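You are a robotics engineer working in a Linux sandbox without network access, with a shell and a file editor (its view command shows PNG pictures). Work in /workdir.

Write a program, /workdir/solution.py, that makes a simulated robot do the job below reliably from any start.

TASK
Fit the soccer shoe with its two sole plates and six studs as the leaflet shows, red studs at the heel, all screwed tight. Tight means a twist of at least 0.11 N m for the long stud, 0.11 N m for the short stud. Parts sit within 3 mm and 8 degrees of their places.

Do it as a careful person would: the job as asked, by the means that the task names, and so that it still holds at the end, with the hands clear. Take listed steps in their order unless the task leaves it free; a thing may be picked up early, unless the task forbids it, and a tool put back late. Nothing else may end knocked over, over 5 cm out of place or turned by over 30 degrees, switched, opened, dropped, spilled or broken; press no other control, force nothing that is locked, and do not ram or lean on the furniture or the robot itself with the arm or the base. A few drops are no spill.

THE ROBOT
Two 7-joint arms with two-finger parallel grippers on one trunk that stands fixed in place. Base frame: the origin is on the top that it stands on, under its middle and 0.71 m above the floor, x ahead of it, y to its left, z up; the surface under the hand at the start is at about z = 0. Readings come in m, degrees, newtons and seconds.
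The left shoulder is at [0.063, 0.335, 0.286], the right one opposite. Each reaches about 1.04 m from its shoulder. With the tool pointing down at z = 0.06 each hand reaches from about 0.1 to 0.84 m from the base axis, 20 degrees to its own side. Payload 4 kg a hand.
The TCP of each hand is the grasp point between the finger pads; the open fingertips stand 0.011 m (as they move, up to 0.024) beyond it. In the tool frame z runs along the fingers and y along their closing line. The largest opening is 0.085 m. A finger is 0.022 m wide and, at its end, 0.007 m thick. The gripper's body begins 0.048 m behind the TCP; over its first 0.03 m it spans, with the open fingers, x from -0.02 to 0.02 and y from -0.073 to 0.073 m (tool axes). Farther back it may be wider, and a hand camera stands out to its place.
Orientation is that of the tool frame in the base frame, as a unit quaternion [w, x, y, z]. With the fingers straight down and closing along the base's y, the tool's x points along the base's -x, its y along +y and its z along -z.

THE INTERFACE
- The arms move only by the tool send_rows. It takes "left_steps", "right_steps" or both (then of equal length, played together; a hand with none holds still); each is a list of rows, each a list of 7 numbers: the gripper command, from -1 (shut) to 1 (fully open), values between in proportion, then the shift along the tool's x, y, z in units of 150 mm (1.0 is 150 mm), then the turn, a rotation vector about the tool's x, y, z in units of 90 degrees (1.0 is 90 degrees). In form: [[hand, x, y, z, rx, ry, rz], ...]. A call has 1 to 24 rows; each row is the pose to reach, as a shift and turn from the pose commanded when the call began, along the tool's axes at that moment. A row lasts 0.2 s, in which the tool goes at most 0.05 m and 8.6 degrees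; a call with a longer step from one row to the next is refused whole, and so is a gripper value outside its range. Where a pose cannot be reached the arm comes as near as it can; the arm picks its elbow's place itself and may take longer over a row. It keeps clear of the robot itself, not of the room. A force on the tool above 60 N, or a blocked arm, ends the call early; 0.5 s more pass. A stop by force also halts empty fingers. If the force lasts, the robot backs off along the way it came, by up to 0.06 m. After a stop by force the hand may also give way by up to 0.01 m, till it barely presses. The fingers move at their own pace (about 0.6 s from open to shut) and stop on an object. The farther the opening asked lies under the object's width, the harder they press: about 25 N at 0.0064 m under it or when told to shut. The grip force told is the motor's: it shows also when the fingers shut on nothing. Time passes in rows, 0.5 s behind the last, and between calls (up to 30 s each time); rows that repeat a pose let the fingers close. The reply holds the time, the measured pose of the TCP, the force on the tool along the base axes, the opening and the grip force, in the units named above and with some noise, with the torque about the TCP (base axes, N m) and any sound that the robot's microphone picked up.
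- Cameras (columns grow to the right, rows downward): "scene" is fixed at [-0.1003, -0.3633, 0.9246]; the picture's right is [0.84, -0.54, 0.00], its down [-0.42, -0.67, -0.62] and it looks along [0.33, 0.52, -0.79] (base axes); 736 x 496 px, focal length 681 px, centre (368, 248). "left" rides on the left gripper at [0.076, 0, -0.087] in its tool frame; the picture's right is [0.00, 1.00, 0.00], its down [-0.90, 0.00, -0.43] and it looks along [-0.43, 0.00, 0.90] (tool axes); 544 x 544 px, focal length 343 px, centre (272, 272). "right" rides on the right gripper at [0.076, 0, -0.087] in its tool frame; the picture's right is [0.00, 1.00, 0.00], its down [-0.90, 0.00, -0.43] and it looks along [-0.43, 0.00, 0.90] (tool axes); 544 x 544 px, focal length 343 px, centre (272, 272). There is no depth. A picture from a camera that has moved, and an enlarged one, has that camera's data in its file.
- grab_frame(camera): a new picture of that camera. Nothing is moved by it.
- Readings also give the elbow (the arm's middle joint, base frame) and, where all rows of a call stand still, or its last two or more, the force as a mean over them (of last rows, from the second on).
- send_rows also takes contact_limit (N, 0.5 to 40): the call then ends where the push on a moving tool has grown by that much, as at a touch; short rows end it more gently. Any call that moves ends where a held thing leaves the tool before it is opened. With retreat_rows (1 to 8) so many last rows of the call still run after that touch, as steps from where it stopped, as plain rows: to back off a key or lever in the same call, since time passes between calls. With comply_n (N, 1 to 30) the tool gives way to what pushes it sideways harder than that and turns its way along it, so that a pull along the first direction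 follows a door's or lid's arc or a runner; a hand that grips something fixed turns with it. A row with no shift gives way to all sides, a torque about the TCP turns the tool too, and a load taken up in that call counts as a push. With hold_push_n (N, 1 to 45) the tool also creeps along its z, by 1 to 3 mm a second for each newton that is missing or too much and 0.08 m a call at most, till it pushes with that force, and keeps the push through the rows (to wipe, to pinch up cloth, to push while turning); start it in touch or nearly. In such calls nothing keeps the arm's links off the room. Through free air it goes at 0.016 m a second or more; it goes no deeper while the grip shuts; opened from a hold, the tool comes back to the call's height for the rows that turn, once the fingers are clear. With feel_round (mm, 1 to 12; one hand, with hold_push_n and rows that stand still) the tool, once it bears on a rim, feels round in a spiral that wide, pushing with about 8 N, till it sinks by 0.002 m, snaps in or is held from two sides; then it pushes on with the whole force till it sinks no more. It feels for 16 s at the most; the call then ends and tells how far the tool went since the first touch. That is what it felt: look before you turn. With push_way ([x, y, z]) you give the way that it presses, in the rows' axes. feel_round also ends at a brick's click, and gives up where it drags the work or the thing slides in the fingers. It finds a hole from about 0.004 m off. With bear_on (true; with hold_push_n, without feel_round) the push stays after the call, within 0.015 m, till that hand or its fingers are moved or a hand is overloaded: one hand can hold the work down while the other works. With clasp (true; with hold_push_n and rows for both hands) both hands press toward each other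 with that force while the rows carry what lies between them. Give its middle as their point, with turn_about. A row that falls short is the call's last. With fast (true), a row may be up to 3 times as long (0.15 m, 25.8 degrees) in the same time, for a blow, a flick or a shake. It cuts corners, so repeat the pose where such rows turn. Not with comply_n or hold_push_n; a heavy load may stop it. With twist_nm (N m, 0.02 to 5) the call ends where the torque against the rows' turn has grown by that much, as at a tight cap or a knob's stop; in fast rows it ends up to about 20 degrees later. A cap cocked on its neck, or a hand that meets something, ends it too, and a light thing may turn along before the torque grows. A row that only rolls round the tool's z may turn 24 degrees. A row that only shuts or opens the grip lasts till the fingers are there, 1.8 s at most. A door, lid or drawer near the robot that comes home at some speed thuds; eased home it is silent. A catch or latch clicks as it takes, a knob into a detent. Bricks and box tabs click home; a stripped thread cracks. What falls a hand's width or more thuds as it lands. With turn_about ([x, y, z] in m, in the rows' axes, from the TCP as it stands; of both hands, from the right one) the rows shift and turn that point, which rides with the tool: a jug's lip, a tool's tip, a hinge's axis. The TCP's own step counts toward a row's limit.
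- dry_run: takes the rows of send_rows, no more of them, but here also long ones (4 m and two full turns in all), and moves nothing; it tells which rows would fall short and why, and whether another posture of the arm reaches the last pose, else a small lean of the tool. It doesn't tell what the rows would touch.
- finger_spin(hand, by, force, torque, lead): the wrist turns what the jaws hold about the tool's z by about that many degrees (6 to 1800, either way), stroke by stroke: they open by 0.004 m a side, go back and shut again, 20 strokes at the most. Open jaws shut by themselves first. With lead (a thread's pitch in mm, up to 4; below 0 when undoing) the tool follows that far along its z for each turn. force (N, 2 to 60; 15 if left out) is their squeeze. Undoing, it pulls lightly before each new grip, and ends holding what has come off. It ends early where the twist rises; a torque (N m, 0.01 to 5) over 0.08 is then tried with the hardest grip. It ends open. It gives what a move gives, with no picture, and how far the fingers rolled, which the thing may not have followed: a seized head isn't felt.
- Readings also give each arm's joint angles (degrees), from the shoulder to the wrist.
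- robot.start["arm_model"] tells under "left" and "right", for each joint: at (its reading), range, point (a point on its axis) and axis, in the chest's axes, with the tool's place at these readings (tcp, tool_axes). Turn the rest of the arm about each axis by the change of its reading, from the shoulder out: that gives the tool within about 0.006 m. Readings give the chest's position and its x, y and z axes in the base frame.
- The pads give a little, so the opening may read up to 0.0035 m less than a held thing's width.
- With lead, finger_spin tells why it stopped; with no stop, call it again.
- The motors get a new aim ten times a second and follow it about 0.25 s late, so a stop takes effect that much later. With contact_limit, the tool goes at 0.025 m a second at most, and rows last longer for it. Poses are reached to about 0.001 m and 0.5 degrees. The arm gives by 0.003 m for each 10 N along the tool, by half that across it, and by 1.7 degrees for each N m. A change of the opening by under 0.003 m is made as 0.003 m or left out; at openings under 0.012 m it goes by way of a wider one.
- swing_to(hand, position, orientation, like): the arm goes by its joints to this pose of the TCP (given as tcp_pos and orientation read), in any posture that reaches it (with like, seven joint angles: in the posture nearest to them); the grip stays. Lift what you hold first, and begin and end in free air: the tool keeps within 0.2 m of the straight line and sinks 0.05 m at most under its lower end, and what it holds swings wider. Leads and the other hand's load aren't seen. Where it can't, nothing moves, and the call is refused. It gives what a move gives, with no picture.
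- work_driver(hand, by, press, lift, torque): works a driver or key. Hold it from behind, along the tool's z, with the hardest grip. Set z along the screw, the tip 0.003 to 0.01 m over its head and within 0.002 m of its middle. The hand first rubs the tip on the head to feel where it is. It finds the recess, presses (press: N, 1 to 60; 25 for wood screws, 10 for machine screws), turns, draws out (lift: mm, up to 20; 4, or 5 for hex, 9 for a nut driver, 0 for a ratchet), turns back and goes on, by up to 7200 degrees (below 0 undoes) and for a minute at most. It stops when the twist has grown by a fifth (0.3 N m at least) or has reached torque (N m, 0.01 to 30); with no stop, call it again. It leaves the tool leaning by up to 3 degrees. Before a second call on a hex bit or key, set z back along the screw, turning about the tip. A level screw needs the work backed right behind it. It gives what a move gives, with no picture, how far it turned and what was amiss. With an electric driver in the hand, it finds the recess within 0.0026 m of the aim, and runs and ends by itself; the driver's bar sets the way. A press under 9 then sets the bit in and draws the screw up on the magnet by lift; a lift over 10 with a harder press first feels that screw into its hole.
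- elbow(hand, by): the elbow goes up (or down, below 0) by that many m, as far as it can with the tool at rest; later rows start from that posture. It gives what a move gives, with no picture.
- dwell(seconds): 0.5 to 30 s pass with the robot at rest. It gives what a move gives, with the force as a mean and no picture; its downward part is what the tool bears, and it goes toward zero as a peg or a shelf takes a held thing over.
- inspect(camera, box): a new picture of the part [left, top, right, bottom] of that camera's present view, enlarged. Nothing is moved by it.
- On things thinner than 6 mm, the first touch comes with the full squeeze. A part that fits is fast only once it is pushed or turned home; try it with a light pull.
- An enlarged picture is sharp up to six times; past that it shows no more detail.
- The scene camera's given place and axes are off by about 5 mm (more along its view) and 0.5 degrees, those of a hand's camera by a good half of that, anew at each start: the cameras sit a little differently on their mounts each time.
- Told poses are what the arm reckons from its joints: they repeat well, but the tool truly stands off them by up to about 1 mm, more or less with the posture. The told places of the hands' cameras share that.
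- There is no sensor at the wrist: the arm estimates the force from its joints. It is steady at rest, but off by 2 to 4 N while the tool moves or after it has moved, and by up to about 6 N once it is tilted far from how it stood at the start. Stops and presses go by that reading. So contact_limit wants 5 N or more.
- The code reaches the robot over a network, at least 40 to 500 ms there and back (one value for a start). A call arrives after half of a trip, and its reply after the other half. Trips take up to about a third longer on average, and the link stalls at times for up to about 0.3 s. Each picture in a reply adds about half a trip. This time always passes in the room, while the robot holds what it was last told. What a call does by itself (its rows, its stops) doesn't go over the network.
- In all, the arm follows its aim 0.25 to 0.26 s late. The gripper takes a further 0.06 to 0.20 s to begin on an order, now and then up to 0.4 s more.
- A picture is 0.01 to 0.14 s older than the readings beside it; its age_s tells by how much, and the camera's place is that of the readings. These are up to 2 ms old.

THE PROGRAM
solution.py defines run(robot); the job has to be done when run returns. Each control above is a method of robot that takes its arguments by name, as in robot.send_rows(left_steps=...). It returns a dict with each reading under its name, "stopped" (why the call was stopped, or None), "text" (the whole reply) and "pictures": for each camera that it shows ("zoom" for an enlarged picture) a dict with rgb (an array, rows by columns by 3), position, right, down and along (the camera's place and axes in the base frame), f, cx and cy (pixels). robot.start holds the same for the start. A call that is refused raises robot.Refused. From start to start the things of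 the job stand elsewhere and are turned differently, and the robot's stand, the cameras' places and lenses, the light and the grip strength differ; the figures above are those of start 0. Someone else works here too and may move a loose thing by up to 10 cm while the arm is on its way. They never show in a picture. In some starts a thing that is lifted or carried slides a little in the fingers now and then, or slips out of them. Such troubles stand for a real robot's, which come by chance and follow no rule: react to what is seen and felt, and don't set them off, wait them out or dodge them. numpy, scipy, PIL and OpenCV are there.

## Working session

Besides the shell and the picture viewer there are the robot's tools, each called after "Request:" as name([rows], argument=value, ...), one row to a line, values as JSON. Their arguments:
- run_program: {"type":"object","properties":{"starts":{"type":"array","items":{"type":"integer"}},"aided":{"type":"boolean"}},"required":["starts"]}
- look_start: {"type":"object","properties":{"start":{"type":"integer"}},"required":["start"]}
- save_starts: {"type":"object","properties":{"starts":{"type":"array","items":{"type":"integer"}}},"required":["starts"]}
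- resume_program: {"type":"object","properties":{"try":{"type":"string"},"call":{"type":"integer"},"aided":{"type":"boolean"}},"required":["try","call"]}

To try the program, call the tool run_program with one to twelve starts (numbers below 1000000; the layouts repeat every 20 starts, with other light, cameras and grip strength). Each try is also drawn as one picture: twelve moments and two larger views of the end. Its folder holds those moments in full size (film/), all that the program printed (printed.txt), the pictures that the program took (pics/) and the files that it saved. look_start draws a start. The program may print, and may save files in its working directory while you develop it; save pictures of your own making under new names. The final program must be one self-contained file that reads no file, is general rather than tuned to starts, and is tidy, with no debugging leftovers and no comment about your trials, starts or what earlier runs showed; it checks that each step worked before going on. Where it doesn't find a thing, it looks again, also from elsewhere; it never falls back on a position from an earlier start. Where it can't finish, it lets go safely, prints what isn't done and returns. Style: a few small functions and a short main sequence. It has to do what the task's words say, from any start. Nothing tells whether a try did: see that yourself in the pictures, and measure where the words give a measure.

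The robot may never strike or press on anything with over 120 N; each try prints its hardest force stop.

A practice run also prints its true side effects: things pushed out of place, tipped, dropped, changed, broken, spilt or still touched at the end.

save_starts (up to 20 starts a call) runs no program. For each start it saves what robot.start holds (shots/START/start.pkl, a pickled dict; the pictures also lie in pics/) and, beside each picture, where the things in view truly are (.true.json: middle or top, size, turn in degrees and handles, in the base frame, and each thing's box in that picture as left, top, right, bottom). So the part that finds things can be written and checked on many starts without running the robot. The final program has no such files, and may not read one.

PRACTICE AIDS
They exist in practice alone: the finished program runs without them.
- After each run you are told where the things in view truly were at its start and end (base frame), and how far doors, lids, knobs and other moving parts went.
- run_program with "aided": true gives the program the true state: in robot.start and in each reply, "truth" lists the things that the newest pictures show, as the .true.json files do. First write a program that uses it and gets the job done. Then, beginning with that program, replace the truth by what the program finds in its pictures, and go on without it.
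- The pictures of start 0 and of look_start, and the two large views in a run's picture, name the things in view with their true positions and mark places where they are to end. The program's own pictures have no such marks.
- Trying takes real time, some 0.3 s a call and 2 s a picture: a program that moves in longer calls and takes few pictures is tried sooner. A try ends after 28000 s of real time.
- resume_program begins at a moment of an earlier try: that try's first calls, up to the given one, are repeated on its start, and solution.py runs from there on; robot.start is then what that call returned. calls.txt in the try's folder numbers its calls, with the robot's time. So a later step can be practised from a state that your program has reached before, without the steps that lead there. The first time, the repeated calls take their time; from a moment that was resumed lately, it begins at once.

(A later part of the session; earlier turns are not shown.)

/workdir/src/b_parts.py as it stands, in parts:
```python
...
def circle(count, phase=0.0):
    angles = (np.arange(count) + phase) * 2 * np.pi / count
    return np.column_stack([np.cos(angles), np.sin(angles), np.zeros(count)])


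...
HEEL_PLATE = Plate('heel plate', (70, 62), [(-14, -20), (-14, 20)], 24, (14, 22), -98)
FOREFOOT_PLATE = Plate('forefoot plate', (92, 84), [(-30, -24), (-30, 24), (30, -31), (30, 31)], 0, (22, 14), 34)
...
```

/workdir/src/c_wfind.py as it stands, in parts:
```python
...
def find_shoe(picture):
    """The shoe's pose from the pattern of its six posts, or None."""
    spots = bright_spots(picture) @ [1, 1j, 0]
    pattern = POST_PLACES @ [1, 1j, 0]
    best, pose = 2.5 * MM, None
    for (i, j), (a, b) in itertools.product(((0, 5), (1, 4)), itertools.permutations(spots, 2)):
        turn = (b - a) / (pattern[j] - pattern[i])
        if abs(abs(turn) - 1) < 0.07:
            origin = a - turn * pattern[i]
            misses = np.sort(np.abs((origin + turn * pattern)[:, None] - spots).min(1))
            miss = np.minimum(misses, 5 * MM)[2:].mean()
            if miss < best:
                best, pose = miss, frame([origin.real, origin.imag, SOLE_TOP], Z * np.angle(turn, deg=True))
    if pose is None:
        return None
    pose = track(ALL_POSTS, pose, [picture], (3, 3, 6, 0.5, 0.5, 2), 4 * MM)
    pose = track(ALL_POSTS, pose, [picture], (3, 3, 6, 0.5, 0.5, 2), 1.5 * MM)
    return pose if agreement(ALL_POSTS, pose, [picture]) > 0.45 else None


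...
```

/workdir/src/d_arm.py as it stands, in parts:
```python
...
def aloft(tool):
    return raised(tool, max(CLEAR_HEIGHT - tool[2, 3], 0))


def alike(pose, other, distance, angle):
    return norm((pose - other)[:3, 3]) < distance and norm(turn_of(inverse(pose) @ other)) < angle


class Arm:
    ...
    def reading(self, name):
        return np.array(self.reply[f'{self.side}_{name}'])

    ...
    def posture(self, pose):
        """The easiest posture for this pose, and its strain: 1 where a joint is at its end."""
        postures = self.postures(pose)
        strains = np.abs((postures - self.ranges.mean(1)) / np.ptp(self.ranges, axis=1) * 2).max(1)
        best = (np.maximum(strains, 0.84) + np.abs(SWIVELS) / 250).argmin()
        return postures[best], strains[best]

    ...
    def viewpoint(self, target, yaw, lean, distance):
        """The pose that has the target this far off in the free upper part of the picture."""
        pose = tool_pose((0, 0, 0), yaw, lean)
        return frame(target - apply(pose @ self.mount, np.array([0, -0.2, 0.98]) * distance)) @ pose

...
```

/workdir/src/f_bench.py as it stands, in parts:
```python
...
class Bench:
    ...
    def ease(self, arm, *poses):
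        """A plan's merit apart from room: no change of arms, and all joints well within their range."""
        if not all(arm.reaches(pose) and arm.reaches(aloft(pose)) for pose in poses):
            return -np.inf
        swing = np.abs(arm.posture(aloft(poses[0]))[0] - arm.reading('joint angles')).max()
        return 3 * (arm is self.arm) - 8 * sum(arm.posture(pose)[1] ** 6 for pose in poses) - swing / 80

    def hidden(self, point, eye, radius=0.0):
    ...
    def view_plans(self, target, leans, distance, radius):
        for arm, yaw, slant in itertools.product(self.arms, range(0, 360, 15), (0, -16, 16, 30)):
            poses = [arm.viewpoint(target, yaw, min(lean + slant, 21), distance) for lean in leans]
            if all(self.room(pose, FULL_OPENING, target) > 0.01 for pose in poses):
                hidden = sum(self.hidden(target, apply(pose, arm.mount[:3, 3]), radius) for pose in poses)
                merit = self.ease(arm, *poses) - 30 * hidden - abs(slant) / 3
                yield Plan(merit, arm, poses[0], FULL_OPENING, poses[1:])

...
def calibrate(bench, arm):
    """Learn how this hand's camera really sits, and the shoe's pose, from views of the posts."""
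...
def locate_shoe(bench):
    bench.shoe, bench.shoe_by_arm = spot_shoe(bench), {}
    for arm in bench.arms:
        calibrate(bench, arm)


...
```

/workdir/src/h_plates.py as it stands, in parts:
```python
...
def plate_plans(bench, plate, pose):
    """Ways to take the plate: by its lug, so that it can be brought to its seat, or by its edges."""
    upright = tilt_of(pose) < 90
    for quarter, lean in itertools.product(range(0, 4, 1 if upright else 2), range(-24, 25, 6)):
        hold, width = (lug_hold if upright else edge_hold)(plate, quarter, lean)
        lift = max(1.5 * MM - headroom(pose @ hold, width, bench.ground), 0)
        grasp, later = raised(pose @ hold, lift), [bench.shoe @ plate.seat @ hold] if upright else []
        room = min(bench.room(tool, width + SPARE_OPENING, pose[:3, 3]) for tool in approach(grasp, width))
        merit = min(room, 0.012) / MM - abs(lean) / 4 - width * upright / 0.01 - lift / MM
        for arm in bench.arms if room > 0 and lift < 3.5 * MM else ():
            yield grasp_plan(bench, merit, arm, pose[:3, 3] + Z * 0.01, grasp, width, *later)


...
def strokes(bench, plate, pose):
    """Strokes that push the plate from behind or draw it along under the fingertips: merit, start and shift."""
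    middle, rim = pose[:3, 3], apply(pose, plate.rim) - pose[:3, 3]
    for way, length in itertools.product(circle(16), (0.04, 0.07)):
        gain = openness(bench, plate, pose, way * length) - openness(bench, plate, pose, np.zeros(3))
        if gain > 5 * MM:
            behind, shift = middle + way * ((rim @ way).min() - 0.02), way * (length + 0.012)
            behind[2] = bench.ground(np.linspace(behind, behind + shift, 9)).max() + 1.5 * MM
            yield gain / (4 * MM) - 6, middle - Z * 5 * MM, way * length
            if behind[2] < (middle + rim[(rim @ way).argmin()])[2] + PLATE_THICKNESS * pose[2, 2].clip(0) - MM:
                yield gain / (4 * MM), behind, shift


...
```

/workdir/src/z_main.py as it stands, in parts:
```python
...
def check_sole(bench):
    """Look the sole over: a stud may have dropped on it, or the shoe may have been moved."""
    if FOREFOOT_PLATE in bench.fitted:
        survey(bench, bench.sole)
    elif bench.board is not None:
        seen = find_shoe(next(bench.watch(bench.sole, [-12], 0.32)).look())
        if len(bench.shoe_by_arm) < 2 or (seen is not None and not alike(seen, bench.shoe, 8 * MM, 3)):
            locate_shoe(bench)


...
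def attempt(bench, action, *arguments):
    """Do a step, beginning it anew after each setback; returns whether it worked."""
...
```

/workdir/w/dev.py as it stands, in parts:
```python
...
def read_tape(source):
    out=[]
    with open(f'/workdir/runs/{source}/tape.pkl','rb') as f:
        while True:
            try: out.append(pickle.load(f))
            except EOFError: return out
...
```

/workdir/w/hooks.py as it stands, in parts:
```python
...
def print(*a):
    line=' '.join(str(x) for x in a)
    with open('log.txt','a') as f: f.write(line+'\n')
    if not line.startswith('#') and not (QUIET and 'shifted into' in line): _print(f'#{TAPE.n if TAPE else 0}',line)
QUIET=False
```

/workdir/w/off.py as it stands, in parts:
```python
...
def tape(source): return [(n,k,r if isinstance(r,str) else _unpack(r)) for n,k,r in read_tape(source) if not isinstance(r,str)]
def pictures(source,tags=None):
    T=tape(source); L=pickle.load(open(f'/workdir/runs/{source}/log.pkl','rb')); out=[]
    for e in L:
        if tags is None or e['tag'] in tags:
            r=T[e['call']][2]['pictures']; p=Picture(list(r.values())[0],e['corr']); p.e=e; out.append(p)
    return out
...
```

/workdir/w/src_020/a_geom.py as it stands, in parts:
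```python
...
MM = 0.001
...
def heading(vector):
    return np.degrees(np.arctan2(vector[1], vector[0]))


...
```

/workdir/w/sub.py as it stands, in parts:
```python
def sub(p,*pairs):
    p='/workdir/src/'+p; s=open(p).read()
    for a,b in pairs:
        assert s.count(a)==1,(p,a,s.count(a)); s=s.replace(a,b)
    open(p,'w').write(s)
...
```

```bash
cd /workdir; cat w/mk.sh w/dev.py w/hooks.py w/e7.py w/t26.py w/sub.py w/off.py; ls runs; ls w
```

```text
#!/bin/bash
# mk.sh final | mk.sh [experiment.py]
cd /workdir
if [ "$1" = final ]; then cat src/[a-z]_*.py > solution.py; else cat src/[a-z]_*.py w/dev.py w/hooks.py $1 > solution.py; fi
python -m py_compile solution.py && wc -l solution.py; date

import pickle, time
np.set_printoptions(precision=4,suppress=True,linewidth=200)
LOG=[]
def dump(): pickle.dump(LOG,open('log.pkl','wb'))
def true(robot,name): return [t for t in robot.start['truth'] if t['name']==name]
def _pack(reply):
    r=dict(reply)
    if 'pictures' in r: r['pictures']={k:dict(v,rgb=cv2.imencode('.png',np.ascontiguousarray(v['rgb']),[cv2.IMWRITE_PNG_COMPRESSION,1])[1]) for k,v in r['pictures'].items()}
    return r
def _unpack(reply):
    r=dict(reply)
    if 'pictures' in r: r['pictures']={k:dict(v,rgb=cv2.imdecode(v['rgb'],-1)) for k,v in r['pictures'].items()}
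    return r
def read_tape(source):
    out=[]
    with open(f'/workdir/runs/{source}/tape.pkl','rb') as f:
        while True:
            try: out.append(pickle.load(f))
            except EOFError: return out
class Tape:
    """Records the calls; replays the first ones of an earlier try."""
    def __init__(self,robot,source=None,upto=0,write=True):
        self.robot=robot; self.Refused=getattr(robot,'Refused',KeyError); self.n=0; self.upto=upto if source else 0
        self.old=read_tape(source) if source else [('start',{},_pack(robot.start))]
        self.out=open('tape.pkl','wb') if write else open('/dev/null','wb')
        pickle.dump(self.old[0],self.out); self.start=_unpack(self.old.pop(0)[2]); self.truth=self.start.get('truth')
        global TAPE; TAPE=self
    @property
    def live(self): return self.n>=self.upto
    def __getattr__(self,name):
        def call(**kw):
            if not self.live:
                entry=self.old.pop(0)
                if entry[0]!=name: raise RuntimeError(f'tape: call {self.n+1} was {entry[0]}, now {name}')
                reply=entry[2] if isinstance(entry[2],str) else _unpack(entry[2])
            else:
                try: reply=getattr(self.robot,name)(**kw); entry=(name,kw,_pack(reply))
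                except self.Refused as e: reply=str(e); entry=(name,kw,reply)
            pickle.dump(entry,self.out); self.out.flush()
            if isinstance(reply,str): log('REFUSED',name,reply); raise self.Refused(reply)
            self.n+=1; self.truth=reply.get('truth') or self.truth
            if name=='dry_run' and 'fall short' in reply['text']: log('DRY',reply['text'][:400])
            if name=='finger_spin': s=kw['hand']; log(f"[{reply['clock']}] spin",(np.array(reply[s+'_tcp_pos'])*1000).round(1),reply[s+'_ft_force'],reply.get('fingers rolled'),reply.get('strokes'),reply['stopped'],reply.get('sound',''))
            return reply
        return call
TAPE=None
def log(*a):
    if TAPE is None or TAPE.live or VERBOSE: print(f'#{TAPE.n if TAPE else 0}',*[round(float(x),3) if isinstance(x,(float,np.floating)) else x for x in a])
VERBOSE=False
def brief(arm,tag=''):
    r=arm.reply; s=arm.side
    extra=[l for l in r['text'].split('\n') if l and not l.startswith(('left_','right_','chest','clock','left joints','right joints','stopped'))]
    log(f"[{r['clock']}] {tag} {s} p={r[s+'_tcp_pos']} F={r[s+'_ft_force']} T={r[s+'_wrist_torque']} w={r[s+'_gripper_width']} g={r[s+'_gripper_force']} stop={r['stopped']} {extra or ''}")
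def keep(tag,arm,pic,**kw):
    pic.call=TAPE.n; LOG.append(dict(tag=tag,side=arm.side,call=TAPE.n,pose=arm.pose,corr=arm.correction.copy(),**kw)); return pic
def skip(bench):
    """Fast-forward the tape to its live end."""
    while not TAPE.live:
        entry=TAPE.old.pop(0); pickle.dump(entry,TAPE.out)
        if not isinstance(entry[2],str):
            TAPE.n+=1
            if 'left_tcp_pos' in entry[2]:
                for arm in bench.arms:
                    arm.reply=entry[2]
                    if arm.side+'_steps' in entry[1] and entry[0]=='send_rows': arm.grip=entry[1][arm.side+'_steps'][-1][0]

# ---- development hooks
import sys as _sys
def _who(depth=2):
    f=_sys._getframe(depth)
    while f.f_code.co_name in ('move','go','send','<listcomp>','<genexpr>','<lambda>','set_opening','wrapped'): f=f.f_back
    return f
def _wrap(name,after,owner=None):
    old=getattr(owner,name) if owner else globals()[name]
    def wrapped(*a,**k):
        r=old(*a,**k)
        after(r,_who(),*a,**k)
        return r
    setattr(owner,name,wrapped) if owner else globals().__setitem__(name,wrapped)
def _short(arm,tag):
    r=arm.reply; s=arm.side
    extra=[l[:90] for l in r['text'].split('\n') if l and not l.startswith(('left_','right_','chest','clock','left joints','right joints','stopped'))]
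    log(f"[{r['clock']}] {tag} {s[0]} p={(np.array(r[s+'_tcp_pos'])*1000).round(1)} F={r[s+'_ft_force']} w={r[s+'_gripper_width']*1000:.1f} q7={r[s+'_joint angles'][6]} {(r['stopped'] or '')[:110]} {extra or ''}")
def _after_send(r,f,arm,poses,**k):
    if k or r or f.f_code.co_name in ('catch_thread','stands_pull','shut_on','turn_over','shove_plate'): _short(arm,f.f_code.co_name)
_wrap('send',_after_send,Arm)
def _after_swing(r,f,arm,goal):
    if arm.reply['stopped']: _short(arm,'swing')
_wrap('swing',_after_swing,Arm)
_wrap('look',lambda r,f,arm,*a,**k: keep(f.f_code.co_name,arm,r,load=arm.load and (arm.load.part.name,arm.load.held.copy())),Arm)
def _pose(p): return f'{(p[:3,3]*1000).round(1)} tilt {tilt_of(p):.0f}'
def _after_agreement(r,f,part,pose,pictures,*a):
    n=f.f_code.co_name
    if n in ('find_shoe','spot_plate') or part in (HEEL_PLATE.lug_top,FOREFOOT_PLATE.lug_top): return
    L=f.f_locals; ref={'pick':'pose','check_load':'expected','lay_plate':'seat','stud_gap':'seat'}.get(n)
    extra=''
    if ref: extra=f'd={((pose-L[ref])[:3,3]*1000).round(1)} turn={turn_of(inverse(L[ref])@pose).round(1)}'
    if n=='check_load': extra+=f' {"SLID" if pose is L["slid"] else ""} ev {evidence(part,pose,pictures):.0f}/{evidence(part,L["slid"],pictures):.0f} held {((inverse(L["tool"])@pose)[:3,3]*1000).round(1)}'
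    if n=='aim_at_post': extra=f'd={((pose[:3,3]-L["post"])*1000).round(1)}'
    if LOG: LOG[-1].setdefault('fit',(getattr(part,'name','post'),pose))
    log(f'{n} {getattr(part,"name","post")} ag={r:.2f} {_pose(pose)} {extra}')
_wrap('agreement',_after_agreement)
def _truth_near(pose,word):
    T=[t for t in (TAPE.truth or []) if word in t['name']]
    t=min(T,key=lambda t:norm(t['centre']-pose[:3,3]),default=None)
    return t and (t['name'],t['centre'],t.get('tilt'))
_wrap('locate_stud',lambda r,f,*a: log('LOCATED',a[1].name,_pose(r),_truth_near(r,' stud')))
_wrap('locate_plate',lambda r,f,*a: log('LOCATED',a[1].name,_pose(r),_truth_near(r,' plate')))
def _after_follow(r,f,bench,plans,purpose):
    if 'view' in purpose: return
    tool=r.pose
    log('plan',purpose,f'{r.merit:.1f}',r.arm.side,bool(r.then),(tool[:3,3]*1000).round(1),f'yaw {heading(tool[:3,1])-90:.0f} lean {np.degrees(np.arcsin(np.cross(tool[:3,1],tool[:3,2])[2]*-1)):.0f}')
_wrap('follow',_after_follow,Bench)
_wrap('survey',lambda r,f,bench,spot: log('survey',spot.round(2),[(s.part.name[0],round(float(s.strength),1),*(s.at*1000).round().astype(int).tolist()) for s in bench.loose]))
def _after_attempt(r,f,bench,action,*a): log(f"==== [{bench.arm.reply['clock']}]",action.__name__,[getattr(x,'name',getattr(x,'side',x)) for x in a],r); dump(); _sys.stdout.flush()
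_wrap('attempt',_after_attempt)
_run=run
def run(robot):
    try: _run(Tape(robot,*SOURCE))
    finally: dump()
SOURCE=()

_print=print
def print(*a):
    line=' '.join(str(x) for x in a)
    with open('log.txt','a') as f: f.write(line+'\n')
    if not line.startswith('#') and not (QUIET and 'shifted into' in line): _print(f'#{TAPE.n if TAPE else 0}',line)
QUIET=False

_lay=lay_plate
def _run(robot):
    global lay_plate
    bench=Bench(robot); attempt(bench,locate_shoe); attempt(bench,locate_board)
    rng=np.random.default_rng(int(abs(robot.start['pictures']['scene']['rgb'].sum()))+SEED)
    for plate in (HEEL_PLATE,FOREFOOT_PLATE):
        for k in range(DROPS+1):
            def drop(arm,seat):
                for _ in range(50):
                    if rng.random()<0.4: at=apply(bench.shoe,[np.sign(plate.seat[0,3])*rng.uniform(0.09,0.17),rng.uniform(-0.05,0.04),0]); lean=0; z=0.25
                    else: at=apply(bench.shoe,[np.sign(plate.seat[0,3])*rng.uniform(0.17,0.24),rng.uniform(-0.08,0.02),0]); lean=rng.uniform(-75,-45); z=0.25
                    goal=tool_pose([*at[:2],z],rng.uniform(0,360),lean)
                    if arm.reaches(goal) and bench.room(goal,0.03)>0.02:
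                        try: arm.travel(goal); break
                        except NoWay: pass
                let_go(arm); arm.rest(2); log('DROP',at.round(2),lean)
            lay_plate=drop if k<DROPS else _lay
            if k: 
                with contextlib.suppress(Setback): free_hand(bench); check_sole(bench)
            ok=attempt(bench,fit_plate,plate)
            if k<DROPS and ok: bench.fitted.remove(plate)
            if not ok: print('FAILED',plate.name,k); return
    print('ALL OK')
SEED=0; DROPS=3
from off import *
import time,sys
class R: Refused=KeyError
def lean(t): return np.degrees(np.arcsin(-np.cross(t[:3,1],t[:3,2])[2]))
def top(plans): return max(plans,key=lambda p:p.merit,default=None)
def bench_of(s):
    r=R(); r.start=load(s); b=Bench(r); T=truth(s); t=[t for t in T if 'clamped' in t['name']][0]
    b.shoe=frame([*t['centre'][:2],SOLE_TOP],Z*t['yaw']); b.board=frame(b.shoe[:3,3]*[1,1,0]-X*0.04,Z*-90)
    for t in T:
        if t['name'].endswith(' stud'): b.note(Sign(2,RED_STUD if t['name'][0]=='l' else GREY_STUD,np.array([*t['centre'][:2],0.01])))
    return b
def one(k):
    rng=np.random.default_rng(k); s=k%20; b=bench_of(s); plate=(HEEL_PLATE,FOREFOOT_PLATE)[rng.integers(2)]; flip=rng.integers(2)
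    while True:
        d=rng.uniform([-0.25,-0.28],[0.08,0.28]); at=b.shoe[:3,3]*[1,1,0]+[*d,0]
        if 0.03<clearance(at,b.obstacles()[:10])<0.06 and (abs(d[1])<0.08 or d[0]+plate.size[1]/2<0.11): break
    pose=frame(at,Z*rng.uniform(0,360))@frame(turn=X*180*flip)@frame(turn=Y*-11*(flip and plate is HEEL_PLATE)); pose=raised(pose,-plate.lowest(pose,b.ground))
    b.forget(pose[:3,3],plate.radius+5*MM)
    line=f'{s} {plate.name[0]} {"DOWN" if flip else "up"} {(d*1000).round()} '
    v=top(b.view_plans(apply(pose,Z*.008),(-31,3),0.35,0.03)); line+=f'view {v and round(v.merit)} '
    for n in range(6):
        t0=time.time(); p=top(plate_plans(b,plate,pose))
        if p and p.merit>-25: line+=f'grip {p.merit:.0f} lean {lean(p.pose):.0f}'; break
        q=top(shove_plans(b,plate,pose)); sh=q and q.then
        if q is None or q.merit==-np.inf: line+='none, '; b.daring+=0.025; continue
        line+=f'{"drag" if norm((q.pose-pose)[:2,3])<0.03 else "push"} {(sh[:2]*1000).round()} m{q.merit:.0f} lean {lean(q.pose):.0f} ({time.time()-t0:.0f}s), '
        pose=frame(sh)@pose; pose=raised(pose,-plate.lowest(pose,b.ground)); b.forget(pose[:3,3],plate.radius+5*MM)
    else: line+='FAIL'
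    return line
if __name__=='__main__':
    from multiprocessing import Pool
    for o in Pool(2).imap(one,range(int(sys.argv[1]),int(sys.argv[2]))): print(o,flush=True)
def sub(p,*pairs):
    p='/workdir/src/'+p; s=open(p).read()
    for a,b in pairs:
        assert s.count(a)==1,(p,a,s.count(a)); s=s.replace(a,b)
    open(p,'w').write(s)
def between(p,a,b,new):
    p='/workdir/src/'+p; s=open(p).read()
    i=s.index(a); j=s.index(b,i+1) if b else len(s)
    open(p,'w').write(s[:i]+new+s[j:])
from core import *
from core import _unpack
def tape(source): return [(n,k,r if isinstance(r,str) else _unpack(r)) for n,k,r in read_tape(source) if not isinstance(r,str)]
def pictures(source,tags=None):
    T=tape(source); L=pickle.load(open(f'/workdir/runs/{source}/log.pkl','rb')); out=[]
    for e in L:
        if tags is None or e['tag'] in tags:
            r=T[e['call']][2]['pictures']; p=Picture(list(r.values())[0],e['corr']); p.e=e; out.append(p)
    return out
def data(name='D15.pkl'):
    D=pickle.load(open('/workdir/w/'+name,'rb'))
    for d in D.values():
        out=[]
        for x in d['pics']:
            p=Picture.__new__(Picture); p.__dict__=x; out.append(p)
        d['pics']=out
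    return D
def fl(p):
    q=Picture.__new__(Picture); q.__dict__=dict(p.__dict__); q.rgb=p.rgb.astype(np.float32); q.fields={}; return q
002_start11
003_start0
004_start19
005_start19
006_start0
007_start0
007_start9
008_start0
008_start9
009_start0
010_start0
010_start19
011_start0
012_start0
013_start0
014_start0
015_start1
015_start10
015_start11
015_start12
015_start13
015_start15
015_start17
015_start2
015_start5
015_start6
015_start7
015_start8
016_start0
016_start13
017_start0
018_start0
019_start0
019_start1
019_start10
019_start11
019_start12
019_start15
019_start17
019_start19
019_start2
019_start5
019_start7
019_start8
020_start1
020_start12
020_start14
020_start15
020_start16
020_start18
020_start3
020_start4
020_start6
020_start7
020_start8
020_start9
021_start8
022_start8
023_start8
024_start0
024_start15
024_start4
024_start8
C19.pkl
D15.pkl
P20.pkl
R0.pkl
R1.pkl
R22.pkl
a.png
b.png
base.py
core.py
dev.py
e1.py
e2.py
e3.py
e4.py
e5.py
e6.py
e7.py
hooks.py
lib.py
meas.py
meas2.py
mk.sh
o0.txt
o0110.009.png
o0110.02.png
o0170.009.png
o0170.02.png
o1.txt
off.py
prep.py
prep2.py
sc0.png
sc1.png
sc2.png
sc3.png
sc4.png
src_019
src_020
sub.py
t1.py
t10.py
t11.py
t12.py
t13.py
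t14.py
t15.py
t16.py
t17.py
t18.py
t19.py
t2.py
t20.py
t21.py
t22.py
t23.py
t24.py
t25.py
t26.py
t3.py
t4.py
t5.py
t6.py
t7.py
t8.py
t9.py
```

View /workdir/start0/pics/000_scene.png

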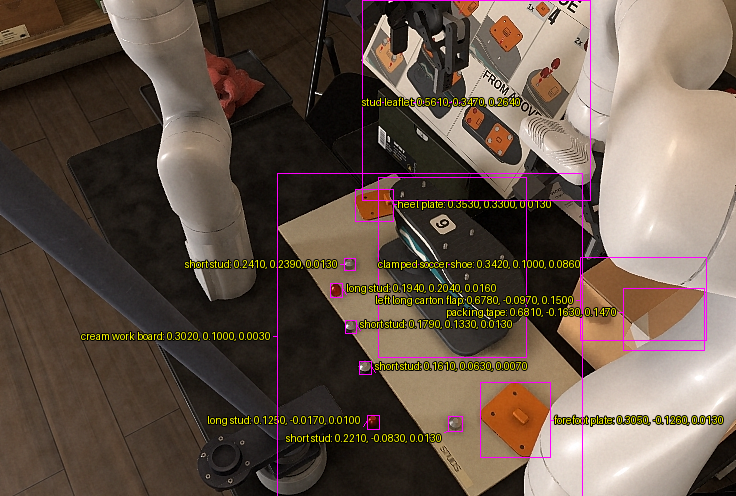

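```bash
cd /workdir; for r in 019_start8 019_start15 020_start4 020_start8 020_start15; do echo == $r; ls runs/$r | head -20 | tr '\n' ' '; echo; f=runs/$r/log.txt; [ -f $f ] || f=runs/$r/printed.txt; grep -n -E "Setback|LOCATED .* plate" $f | head -8 | cut -c1-220; done; cat w/lib.py | head -40; cat w/core.py
```

```text
== 019_start8
calls.txt film film.png log.pkl pics printed.txt solution.py tape.pkl 
8:#48 LOCATED heel plate [381.5 232.    6. ] tilt 0 ('heel plate', [0.382, 0.232, 0.013], 0)
13:Setback: the heel plate slipped out of the fingers
14:Setback: the heel plate was not found
15:Setback: the heel plate was not found
16:Setback: the heel plate was not found
17:Setback: the heel plate was not found
18:Setback: the heel plate was not found
== 019_start15
calls.txt film film.png log.pkl pics printed.txt solution.py tape.pkl 
8:#47 LOCATED heel plate [295.9 238.1   6. ] tilt 0 ('heel plate', [0.296, 0.237, 0.013], 0)
28:Setback: the heel plate did not go over the posts
29:Setback: the heel plate was not found
30:Setback: the heel plate was not found
31:Setback: the heel plate was not found
32:Setback: the heel plate was not found
33:Setback: the heel plate was not found
== 020_start4
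calls.txt film film.png log.pkl log.txt pics printed.txt solution.py tape.pkl 
6:#48 LOCATED heel plate [384.2 328.6   6. ] tilt 0 ('heel plate', [0.384, 0.328, 0.013], 0)
17:#81 LOCATED forefoot plate [ 337.1 -137.7    6. ] tilt 0 ('forefoot plate', [0.336, -0.138, 0.013], 0)
20:Setback: the forefoot plate is no longer where it was
22:#100 LOCATED forefoot plate [367.4 -88.7   6. ] tilt 0 ('forefoot plate', [0.367, -0.089, 0.013], 0)
27:Setback: the forefoot plate slipped out of the fingers
29:#127 LOCATED forefoot plate [156.7 231.1   4. ] tilt 5 ('forefoot plate', [0.157, 0.229, 0.007], 180)
32:Setback: the forefoot plate is no longer where it was
33:Setback: the forefoot plate was not found
== 020_start8
calls.txt film film.png log.pkl log.txt pics printed.txt solution.py tape.pkl 
6:#48 LOCATED heel plate [381.3 232.2   6. ] tilt 0 ('heel plate', [0.382, 0.232, 0.013], 0)
11:Setback: the heel plate slipped out of the fingers
14:#83 LOCATED heel plate [295.1 135.6  21.4] tilt 23 ('heel plate', [0.296, 0.135, 0.018], 159)
15:Setback: there is no grip on the heel plate within reach
18:#107 LOCATED heel plate [295.2 135.4  21.5] tilt 23 ('heel plate', [0.296, 0.135, 0.018], 159)
19:Setback: there is no grip on the heel plate within reach
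21:#119 LOCATED heel plate [295.3 136.2  19.5] tilt 19 ('heel plate', [0.296, 0.135, 0.018], 159)
22:Setback: there is no grip on the heel plate within reach
== 020_start15
calls.txt film film.png log.pkl log.txt pics printed.txt solution.py tape.pkl 
6:#47 LOCATED heel plate [294.8 237.7   6. ] tilt 0 ('heel plate', [0.296, 0.237, 0.013], 0)
10:Setback: the heel plate slipped out of the fingers
12:#71 LOCATED heel plate [384.3 146.4   2.3] tilt 10 ('heel plate', [0.385, 0.145, 0.012], 7)
13:Setback: there is no grip on the heel plate within reach
15:#83 LOCATED heel plate [384.7 146.5   1.3] tilt 12 ('heel plate', [0.385, 0.145, 0.012], 7)
16:Setback: there is no grip on the heel plate within reach
19:#111 LOCATED heel plate [384.9 146.1   6.2] tilt 9 ('heel plate', [0.385, 0.145, 0.012], 7)
20:Setback: there is no grip on the heel plate within reach
import pickle, json, numpy as np, cv2, glob
def load(i): return pickle.load(open(f'/workdir/shots/{i}/start.pkl','rb'))
def truth(i):
    out={}
    for c in ['scene','left','right']:
        for t in json.load(open(f'/workdir/shots/{i}/pics/000_{c}.true.json'))['things']:
            out[(t['name'],tuple(t['centre']))]=t
    return list(out.values())
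def save(n,rgb): cv2.imwrite(n,np.ascontiguousarray(rgb[...,::-1]))
def sheet(ims,names=None,cols=3,size=544,out='a.png'):
    T=[]
    for k,im in enumerate(ims):
        im=cv2.resize(np.ascontiguousarray(im),(size,size),interpolation=cv2.INTER_AREA)
        if names: cv2.putText(im,str(names[k]),(3,14),0,0.45,(0,255,255),1)
        T.append(im)
    while len(T)%cols: T.append(np.zeros_like(T[0]))
    save('/workdir/w/'+out,np.vstack([np.hstack(T[i:i+cols]) for i in range(0,len(T),cols)]))
def proj(c,P):
    d=np.asarray(P)-c['position']; z=d@c['along']
    return np.stack([c['cx']+c['f']*(d@c['right'])/z,c['cy']+c['f']*(d@c['down'])/z],-1)
def ortho(c,o,ex,ey,w,h,res,grid=None):
    X,Y=np.meshgrid(np.arange(int(w/res))*res,np.arange(int(h/res))*res)
    P=np.array(o)+X[...,None]*np.array(ex)+Y[...,None]*np.array(ey)
    u=proj(c,P).astype(np.float32)-0.5
    im=cv2.remap(c['rgb'],u[...,0],u[...,1],cv2.INTER_LINEAR)
    if grid:
        g=im.copy()
        n=int(round(grid/res)); g[::n]=(0,255,0); g[:,::n]=(0,255,0); im=cv2.addWeighted(im,.6,g,.4,0)
    return im
import glob as _g
for _f in sorted(_g.glob('/workdir/src/[a-z]_*.py')): exec(compile(open(_f).read(),_f,'exec'))
exec(open('/workdir/w/dev.py').read())
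np.set_printoptions(precision=4,suppress=True,linewidth=200)
from lib import *
def overlay(pic,items,S=1,crop=None):
    im=cv2.resize(pic.rgb.astype(np.uint8),None,fx=S,fy=S,interpolation=cv2.INTER_CUBIC)
    for k,(part,pose) in enumerate(items):
        _,px,_=pic.drawn(part,pose)
        for u in px: cv2.circle(im,tuple(np.rint(((u+.5)*S-.5)*16).astype(int).tolist()),12,[(0,255,0),(0,128,255),(255,0,255)][k%3],-1,cv2.LINE_AA,4)
    if crop is not None:
        c=(pic.project(crop[0])+.5)*S; h=int(crop[1]/pic.pixel_size(np.array(crop[0]))*S)
        im=cv2.getRectSubPix(im,(2*h,2*h),tuple(c.tolist()))
    return im
```

```bash
cd /workdir/w; cat > t27.py <<'E'
from core import *
for s in ['019_start8','019_start15','020_start4','020_start8','020_start15']:
    T=[e for e in read_tape(s) if not isinstance(e[2],str)]
    t=[t for t in T[0][2]['truth'] if 'clamped' in t['name']]
    print('==',s,t and t[0]['centre'])
    for i,(n,k,r) in enumerate(T):
        if r.get('stopped') and 'left the' in r['stopped'] or (r.get('sound') and 'thud' in str(r.get('sound'))):
            for j in range(i-3,i+1):
                n,k,r=T[j]
                if 'clock' in r and 'left_tcp_pos' in r: print(j,n,r['clock'],r['left_tcp_pos'],r['left_gripper_width'],r['right_tcp_pos'],r['right_gripper_width'],(r['stopped'] or '')[:60],r.get('sound'))
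            break
E
python t27.py
```

```text
== 019_start8 [0.342, 0.0, 0.086]
58 send_rows 118.4 [0.3743, 0.2538, 0.2504] 0.0139 [0.319, -0.5355, 0.3299] 0.0851  None
59 swing_to 128.8 [0.3417, 0.0735, 0.2498] 0.0139 [0.319, -0.5355, 0.3299] 0.0851  None
61 send_rows 130.1 [0.3411, 0.0745, 0.2317] 0.0 [0.319, -0.5355, 0.3299] 0.0851 stopped in row 1 (left hand): the held thing left the tool;  None
== 019_start15 [0.292, 0.0, 0.086]
== 020_start4 [0.342, 0.1, 0.086]
108 send_rows 192.7 [0.3588, -0.0965, 0.0386] 0.0243 [0.3229, -0.5345, 0.33] 0.0851  None
109 send_rows 193.7 [0.3587, -0.0966, 0.0386] 0.0141 [0.3229, -0.5345, 0.33] 0.0851  None
110 send_rows 195.5 [0.3595, -0.0954, 0.2505] 0.0141 [0.3229, -0.5345, 0.33] 0.0851  None
111 swing_to 198.0 [0.3285, 0.1808, 0.3608] 0.0 [0.323, -0.5344, 0.33] 0.0851 stopped (left hand): the held thing left the tool; the comma None
== 020_start8 [0.342, 0.0, 0.086]
55 send_rows 113.4 [0.3739, 0.2541, 0.0363] 0.0238 [0.3192, -0.535, 0.3303] 0.0851  None
56 send_rows 114.3 [0.3737, 0.2542, 0.0362] 0.0238 [0.3192, -0.535, 0.3303] 0.0851  None
57 send_rows 115.4 [0.3737, 0.2542, 0.0362] 0.0139 [0.3192, -0.535, 0.3303] 0.0851  None
58 send_rows 117.0 [0.3731, 0.255, 0.2499] 0.0 [0.3192, -0.535, 0.3303] 0.0851 stopped in row 5 (left hand): the held thing left the tool;  None
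== 020_start15 [0.292, 0.0, 0.086]
55 send_rows 103.0 [0.3239, 0.5339, 0.3301] 0.0852 [0.3109, 0.22, 0.0374] 0.024  None
56 send_rows 104.1 [0.3239, 0.5339, 0.3301] 0.0852 [0.3109, 0.22, 0.0375] 0.0141  None
57 send_rows 106.0 [0.3239, 0.5339, 0.3301] 0.0852 [0.3107, 0.2188, 0.2503] 0.0141  None
58 swing_to 108.2 [0.324, 0.5338, 0.3301] 0.0852 [0.3024, 0.1357, 0.2521] 0.0 stopped (right hand): the held thing left the tool; the comm None
```

```bash
cd /workdir; for r in 024_start0 024_start15 024_start4 024_start8; do echo == $r; grep -E "Setback|LOCATED .* plate|DROP|FAILED" runs/$r/log.txt | cut -c1-150 | head -24; done
```

```text
== 024_start0
#48 LOCATED heel plate [352.7 330.    6. ] tilt 0 ('heel plate', [0.353, 0.33, 0.013], 0)
#61 DROP [0.32 0.25 0.16] 0
Setback: there is no view of [0.14 0.29 0.02] within reach
Setback: there is no view of [0.14 0.29 0.02] within reach
Setback: there is no view of [0.14 0.29 0.02] within reach
Setback: there is no view of [0.14 0.29 0.02] within reach
Setback: there is no view of [0.14 0.29 0.02] within reach
Setback: there is no view of [0.14 0.29 0.02] within reach
Setback: there is no view of [0.14 0.29 0.02] within reach
Setback: there is no view of [0.14 0.29 0.02] within reach
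Setback: there is no view of [0.14 0.29 0.02] within reach
Setback: there is no view of [0.14 0.29 0.02] within reach
Setback: there is no view of [0.14 0.29 0.02] within reach
Setback: there is no view of [0.14 0.29 0.02] within reach
FAILED heel plate 1
== 024_start15
#47 LOCATED heel plate [294.9 237.8   6. ] tilt 0 ('heel plate', [0.296, 0.237, 0.013], 0)
Setback: the heel plate slipped out of the fingers
#71 LOCATED heel plate [199.2 133.2  19.9] tilt 165 ('heel plate', [0.2, 0.134, 0.013], 166)
Setback: the heel plate had to be drawn into the open first
#92 LOCATED heel plate [164.2 124.5  16.5] tilt 169 ('heel plate', [0.164, 0.124, 0.009], 170)
#116 DROP [0.31 0.15 0.16] 0
#128 LOCATED heel plate [288.6 178.   16.8] tilt 169 ('heel plate', [0.289, 0.179, 0.009], 170)
Setback: the right hand did not get to [0.29 0.26 0.07]
Setback: the right hand did not get to [0.29 0.26 0.25]
Setback: the right hand did not get to [0.29 0.26 0.25]
Setback: the right hand did not get to [0.29 0.26 0.25]
Setback: the right hand did not get to [0.29 0.26 0.25]
Setback: the right hand did not get to [0.29 0.26 0.25]
Setback: the right hand did not get to [0.29 0.26 0.25]
Setback: the right hand did not get to [0.29 0.26 0.25]
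Setback: the right hand did not get to [0.29 0.26 0.25]
Setback: the right hand did not get to [0.29 0.26 0.25]
Setback: the right hand did not get to [0.29 0.26 0.25]
Setback: the right hand did not get to [0.29 0.26 0.25]
FAILED heel plate 1
== 024_start4
#48 LOCATED heel plate [384.1 328.3   6. ] tilt 0 ('heel plate', [0.384, 0.328, 0.013], 0)
#61 DROP [0.31 0.32 0.16] -62.468
#85 LOCATED heel plate [295.9 536.1  10.5] tilt 169 ('heel plate', [0.296, 0.537, 0.003], 170)
#111 DROP [0.36 0.2  0.15] 0
#125 LOCATED heel plate [351.5 224.5 161.3] tilt 17 ('heel plate', [0.351, 0.226, 0.169], 17)
#138 DROP [0.34 0.26 0.16] 0
#148 LOCATED heel plate [379.4 257.   19.7] tilt 165 ('heel plate', [0.378, 0.254, 0.012], 167)
Setback: the heel plate had to be drawn into the open first
#168 LOCATED heel plate [377.2 253.3  19.5] tilt 166 ('heel plate', [0.376, 0.251, 0.013], 166)
Setback: the heel plate had to be drawn into the open first
#188 LOCATED heel plate [376.3 251.1  19.8] tilt 165 ('heel plate', [0.375, 0.249, 0.013], 165)
Setback: the heel plate had to be drawn into the open first
#208 LOCATED heel plate [370.1 246.   21.5] tilt 161 ('heel plate', [0.369, 0.243, 0.015], 160)
Setback: the heel plate had to be drawn into the open first
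#226 LOCATED heel plate [364.7 242.6  22.3] tilt 173 ('heel plate', [0.365, 0.241, 0.015], 175)
Setback: there is no hold on the heel plate within reach
#235 LOCATED heel plate [364.9 242.4  22.3] tilt 173 ('heel plate', [0.365, 0.241, 0.015], 175)
Setback: the heel plate had to be drawn into the open first
#253 LOCATED heel plate [364.5 243.4  22.2] tilt 173 ('heel plate', [0.364, 0.242, 0.015], 175)
Setback: the heel plate had to be drawn into the open first
#271 LOCATED heel plate [362.6 243.7  22.1] tilt 172 ('heel plate', [0.363, 0.242, 0.015], 175)
Setback: the heel plate had to be drawn into the open first
#289 LOCATED heel plate [362.  243.5  22.2] tilt 172 ('heel plate', [0.362, 0.242, 0.015], 175)
Setback: the heel plate had to be drawn into the open first
== 024_start8
#48 LOCATED heel plate [381.4 232.1   6. ] tilt 0 ('heel plate', [0.382, 0.232, 0.013], 0)
#62 DROP [0.28 0.18 0.16] -50.797
#75 LOCATED heel plate [239.  193.5   6. ] tilt 0 ('heel plate', [0.24, 0.193, 0.013], 0)
#89 DROP [0.33 0.1  0.16] 0
#102 LOCATED heel plate [345.3  88.9 162.4] tilt 10 ('heel plate', [0.346, 0.088, 0.169], 9)
#115 DROP [0.29 0.22 0.16] -56.156
#128 LOCATED heel plate [280.1 173.    6. ] tilt 0 ('heel plate', [0.28, 0.173, 0.013], 0)
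#163 LOCATED forefoot plate [ 338.  -210.9    6. ] tilt 0 ('forefoot plate', [0.337, -0.212, 0.013], 0)
#177 DROP [ 0.3  -0.16  0.16] 0
#189 LOCATED forefoot plate [ 335.  -167.5   20. ] tilt 180 ('forefoot plate', [0.335, -0.168, 0.013], 180)
Setback: the forefoot plate had to be drawn into the open first
Setback: the left hand did not get to [ 0.33 -0.26  0.25]
Setback: the left hand did not get to [ 0.33 -0.26  0.25]
Setback: the left hand did not get to [ 0.33 -0.26  0.25]
Setback: the left hand did not get to [ 0.33 -0.26  0.25]
Setback: the left hand did not get to [ 0.33 -0.26  0.25]
Setback: the left hand did not get to [ 0.33 -0.26  0.25]
Setback: the left hand did not get to [ 0.33 -0.26  0.25]
Setback: the left hand did not get to [ 0.33 -0.26  0.25]
Setback: the left hand did not get to [ 0.33 -0.26  0.25]
Setback: the left hand did not get to [ 0.33 -0.26  0.25]
Setback: the left hand did not get to [ 0.33 -0.26  0.25]
FAILED forefoot plate 1
```

```bash
cd /workdir/w; cat > m1.py <<'E'
from sub import *
sub('c_wfind.py',
("best, pose = 2.5 * MM, None","best, pose = 3.3 * MM, None"),
("itertools.product(((0, 5), (1, 4)), itertools.permutations(spots, 2))","itertools.product(((0, 5), (1, 4), (2, 5)), itertools.permutations(spots, 2))"))
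sub('f_bench.py',
("""        swing = np.abs(arm.posture(aloft(poses[0]))[0] - arm.reading('joint angles')).max()
        return 3 * (arm is self.arm) - 8 * sum(arm.posture(pose)[1] ** 6 for pose in poses) - swing / 80
""","""        postures = [arm.reading('joint angles'), *(arm.posture(aloft(pose))[0] for pose in poses[:2])]
        swings = np.abs(np.diff(postures, axis=0)).max(1)
        strain = sum(arm.posture(pose)[1] ** 6 for pose in poses)
        return 3 * (arm is self.arm) - 8 * strain - swings[0] / 80 - swings[1:].sum() / 40
"""),
("\"\"\"A plan's merit apart from room: no change of arms, and all joints well within their range.\"\"\"","\"\"\"A plan's merit apart from room: no change of arms, short swings, all joints well within their range.\"\"\""))
sub('h_plates.py',
("range(-24, 25, 6)):\n        hold, width","range(-42, 43, 6)):\n        hold, width"),
("""    for way, length in itertools.product(circle(16), (0.04, 0.07)):""","""    for way, length in itertools.product(circle(16), (0.04, 0.07, 0.11)):"""),
("""            yield gain / (4 * MM) - 6, middle - Z * 5 * MM, way * length
""","""            yield gain / (4 * MM) - length / (8 * MM), middle - Z * 5 * MM, way * length
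"""))
E
python m1.py; time python t26.py 0 40
```

```text
0 f DOWN [ 59. 177.] view -1 none, drag [-27.  65.] m18 lean 15 (4s), grip 9 lean 0
1 h DOWN [-115.   28.] view -3 drag [ 0. 70.] m3 lean 0 (1s), grip 8 lean 1
2 f up [-116.    9.] view -1 grip 9 lean 6
3 f up [-107.  -12.] view 0 grip 3 lean 12
4 f DOWN [-93. -39.] view -2 drag [-28. -28.] m9 lean 30 (2s), none, none, none, none, none, FAIL
5 f DOWN [-87.  99.] view -11 grip -3 lean 12
6 h DOWN [ 73. 183.] view -1 none, grip -11 lean -25
7 f DOWN [ -96. -110.] view -2 push [  -0. -122.] m22 lean 30 (4s), grip 13 lean 0
8 f up [ -92. -145.] view 0 grip 6 lean 6
9 h DOWN [-106.   -8.] view -1 grip 7 lean 13
10 f DOWN [-181.  184.] view -11 push [ -0. -52.] m11 lean 30 (2s), push [-113.  -47.] m8 lean 30 (1s), grip 8 lean 6
11 h up [-207.  251.] view -9 grip -2 lean 36
12 f up [  62. -174.] view -1 grip -16 lean 42
13 f DOWN [ 32. 174.] view -6 drag [-42. 102.] m21 lean 30 (4s), grip 10 lean 0
14 h DOWN [-229.   82.] view -2 grip -1 lean 31
15 f DOWN [-221.   69.] view -3 push [-47. 113.] m25 lean 15 (5s), grip 6 lean -18
16 f DOWN [  15. -177.] view -3 none, drag [ -0. -70.] m12 lean 30 (6s), grip 14 lean 0
17 f DOWN [-238.   38.] view -2 grip 7 lean 12
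18 f up [-210. -104.] view -3 grip 7 lean 6
19 f up [-106.  -51.] view -1 grip 6 lean 18
0 f up [-102.   78.] view -3 grip 3 lean 6
1 h DOWN [-181.  198.] view -11 push [-86. -86.] m-1 lean -45 (1s), grip 8 lean 23
2 f up [-233.  -13.] view -1 grip 4 lean -12
3 h DOWN [-95. -47.] view -1 grip -2 lean -23
4 h up [-116.   42.] view -3 grip 6 lean 0
5 f up [-186.  275.] view -9 grip 0 lean 18
6 f up [-194.   30.] view -4 grip 3 lean 6
7 h DOWN [-143.  241.] view -11 grip -9 lean -47
8 f DOWN [ 20. 177.] view -5 drag [ 0. 70.] m17 lean -45 (5s), grip 12 lean 0
9 f up [-243.  -59.] view -6 grip 4 lean 18
10 h up [  41. -193.] view -3 grip 6 lean 18
11 f DOWN [-94.  99.] view -1 grip 6 lean 18
12 f up [-28. 185.] view -5 grip -8 lean 30
13 f up [ -71. -167.] view -3 grip 5 lean 12
14 h up [-244.   87.] view -2 grip 1 lean 12
15 h up [ 50. 174.] view -3 none, drag [ 0. 70.] m10 lean 30 (5s), grip 5 lean 6
16 h up [-117.  102.] view -2 grip 3 lean -6
17 h DOWN [ 78. 150.] view 0 none, drag [ 0. 70.] m8 lean 30 (2s), grip 9 lean 1
18 h up [-237.  188.] view None grip -3 lean 18
19 f DOWN [  11. -195.] view -3 grip 11 lean 12
real	0m43.355s
user	1m22.699s
sys	0m0.165s
```

```bash
cd /workdir/w; cat > m1.py <<'E'
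from sub import *
sub('f_bench.py',
("""        for arm, yaw, slant in itertools.product(self.arms, range(0, 360, 15), (0, -16, 16, 30)):
            poses = [arm.viewpoint(target, yaw, min(lean + slant, 21), distance) for lean in leans]
""","""        ways = ((0, 1), (-16, 1), (16, 1), (30, 1), (14, 1.3), (28, 1.3))
        for arm, yaw, (slant, farther) in itertools.product(self.arms, range(0, 360, 15), ways):
            poses = [arm.viewpoint(target, yaw, min(lean + slant, 21), distance * farther) for lean in leans]
"""),
("merit = self.ease(arm, *poses) - 30 * hidden - abs(slant) / 3","merit = self.ease(arm, *poses) - 30 * hidden - abs(slant) / 3 - 30 * farther"))
sub('h_plates.py',("        if gain > 5 * MM:\n","        if gain > -5 * MM:\n"))
sub('z_main.py',
("""        if len(bench.shoe_by_arm) < 2 or (seen is not None and not alike(seen, bench.shoe, 8 * MM, 3)):
            locate_shoe(bench)
""","""        if seen is not None and not alike(seen, bench.shoe, 2 * MM, 1):
            bench.shoe, bench.shoe_by_arm = seen, dict.fromkeys(bench.arms, seen)
            for arm in bench.arms:
                with contextlib.suppress(Setback):
                    calibrate(bench, arm)
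"""))
E
python m1.py; time python t26.py 38 100 | grep -E "FAIL|None|none|inf"; python - <<'E'
import sys; sys.path.insert(0,'/workdir/w')
from off import *
for s in ['024_start8','024_start4','020_start4','020_start8']:
    P=pictures(s,['calibrate','check_sole']); ref=None
    T=tape(s)
    for p in P:
        r=find_shoe(p)
        if p.e['tag']=='check_sole':
            t=[t for t in T[p.e['call']][2].get('truth',[]) if 'clamped' in t['name']]
            print(s,p.e['call'],None if r is None else ((r[:3,3]*1000).round(1),round(heading(r[:3,0]),1)),t and (t[0]['centre'],t[0]['yaw']))
E
```

```text
9 h DOWN [ 56. 181.] view -31 none, grip -4 lean 7
14 h DOWN [ 72. 162.] view -31 none, drag [-42. 102.] m12 lean -15 (5s), grip 12 lean -11
2 f DOWN [  60. -155.] view -35 none, drag [ -42. -102.] m11 lean 30 (4s), grip 13 lean 0
8 f up [  53. -177.] view -32 none, grip -2 lean 6
15 h DOWN [  51. -153.] view -37 none, drag [ -0. -70.] m8 lean 30 (5s), grip 11 lean -5
024_start8 66 (array([340.7,   0.2, 155.6]), np.float64(-90.0)) ([0.342, 0.0, 0.086], -90.0)
024_start8 93 (array([341.8,   1. , 158.6]), np.float64(-89.6)) ([0.342, 0.0, 0.086], -90.0)
024_start8 119 (array([341.2,   0.1, 157.2]), np.float64(-89.9)) ([0.342, 0.0, 0.086], -90.0)
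024_start8 181 (array([341.2,   0.4, 158. ]), np.float64(-89.6)) ([0.342, 0.0, 0.086], -90.0)
024_start4 65 (array([342.4, 100.5, 155.4]), np.float64(-90.2)) ([0.342, 0.1, 0.086], -90.0)
024_start4 115 (array([341.6, 100.1, 154.6]), np.float64(-90.0)) ([0.342, 0.1, 0.086], -90.0)
024_start4 142 (array([342.1, 100.7, 155.4]), np.float64(-90.2)) ([0.342, 0.1, 0.086], -90.0)
024_start4 160 (array([342.3, 100.5, 155.6]), np.float64(-90.2)) ([0.342, 0.1, 0.086], -90.0)
024_start4 180 (array([342.2, 100.4, 154.6]), np.float64(-90.1)) ([0.342, 0.1, 0.086], -90.0)
024_start4 200 (array([342.1,  99.9, 156.3]), np.float64(-90.2)) ([0.342, 0.099, 0.086], -90.0)
024_start4 220 (array([341.8, 100. , 155.2]), np.float64(-89.9)) ([0.342, 0.099, 0.086], -90.0)
024_start4 229 (array([341.9,  99.9, 155.8]), np.float64(-90.3)) ([0.342, 0.099, 0.086], -90.0)
024_start4 247 (array([341.6,  99.9, 156.4]), np.float64(-90.2)) ([0.342, 0.099, 0.086], -90.0)
024_start4 265 (array([342. ,  99.7, 155. ]), np.float64(-90.1)) ([0.342, 0.099, 0.086], -90.0)
024_start4 283 (array([341.8,  99.1, 155. ]), np.float64(-90.3)) ([0.342, 0.099, 0.086], -90.0)
024_start4 301 (array([341.8,  99.3, 155.3]), np.float64(-90.2)) ([0.342, 0.099, 0.086], -90.0)
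024_start4 319 (array([341.5,  99.1, 156. ]), np.float64(-90.2)) ([0.342, 0.098, 0.086], -90.0)
024_start4 328 (array([341.9,  99. , 155.4]), np.float64(-90.2)) ([0.342, 0.098, 0.086], -90.0)
020_start4 91 (array([342.3, 100.3, 156.2]), np.float64(-90.0)) ([0.342, 0.1, 0.086], -90.0)
020_start4 115 (array([342. , 100.5, 155.1]), np.float64(-90.3)) ([0.342, 0.1, 0.086], -90.0)
020_start4 138 (array([342. , 100. , 155.5]), np.float64(-90.4)) ([0.342, 0.1, 0.086], -90.0)
020_start4 160 (array([342.3, 100.3, 155.7]), np.float64(-90.0)) ([0.342, 0.1, 0.086], -90.0)
020_start4 189 (array([341.5,  99.9, 154.5]), np.float64(-90.2)) ([0.342, 0.1, 0.086], -90.0)
020_start4 230 (array([341.7, 100.2, 154.9]), np.float64(-90.3)) ([0.342, 0.1, 0.086], -90.0)
020_start4 264 (array([341.7, 100.2, 154.9]), np.float64(-90.2)) ([0.342, 0.1, 0.086], -90.0)
020_start8 62 (array([340.7,   0.6, 155.8]), np.float64(-89.9)) ([0.342, 0.0, 0.086], -90.0)
020_start8 86 (array([340.9,   0.2, 156.2]), np.float64(-89.9)) ([0.342, 0.0, 0.086], -90.0)
020_start8 110 (array([341.4,   0.3, 156.4]), np.float64(-90.4)) ([0.342, 0.0, 0.086], -90.0)
020_start8 122 (array([341. ,   0.4, 156.7]), np.float64(-89.9)) ([0.342, 0.0, 0.086], -90.0)
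020_start8 146 (array([340.9,   0.5, 155.1]), np.float64(-90.0)) ([0.342, 0.0, 0.086], -90.0)
020_start8 158 (array([341. ,   0.3, 156.1]), np.float64(-90.0)) ([0.342, 0.0, 0.086], -90.0)
020_start8 182 (array([340.9,   0.4, 156.7]), np.float64(-89.8)) ([0.342, 0.0, 0.086], -90.0)
real	1m18.926s
user	2m34.538s
sys	0m0.133s
```

```bash
cd /workdir/w; python - <<'E'
from sub import *
sub('z_main.py',("alike(seen, bench.shoe, 2 * MM, 1)","alike(seen, bench.shoe, 2.5 * MM, 1)"))
s=open('e7.py').read()
s=s.replace("if not ok: print('FAILED',plate.name,k); return\n    print('ALL OK')\nSEED=0; DROPS=3","if not ok: print('FAILED',plate.name,k); break\n        else: print('OK',plate.name)\n        attempt(bench,free_hand)\nSEED=1; DROPS=3; QUIET=True")
s=s.replace("for plate in (HEEL_PLATE,FOREFOOT_PLATE):","for plate in (HEEL_PLATE,FOREFOOT_PLATE)[::rng.choice([1,-1])]:")
open('e7.py','w').write(s)
E
./mk.sh w/e7.py
```

```text
1707 solution.py
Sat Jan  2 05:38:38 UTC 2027
```

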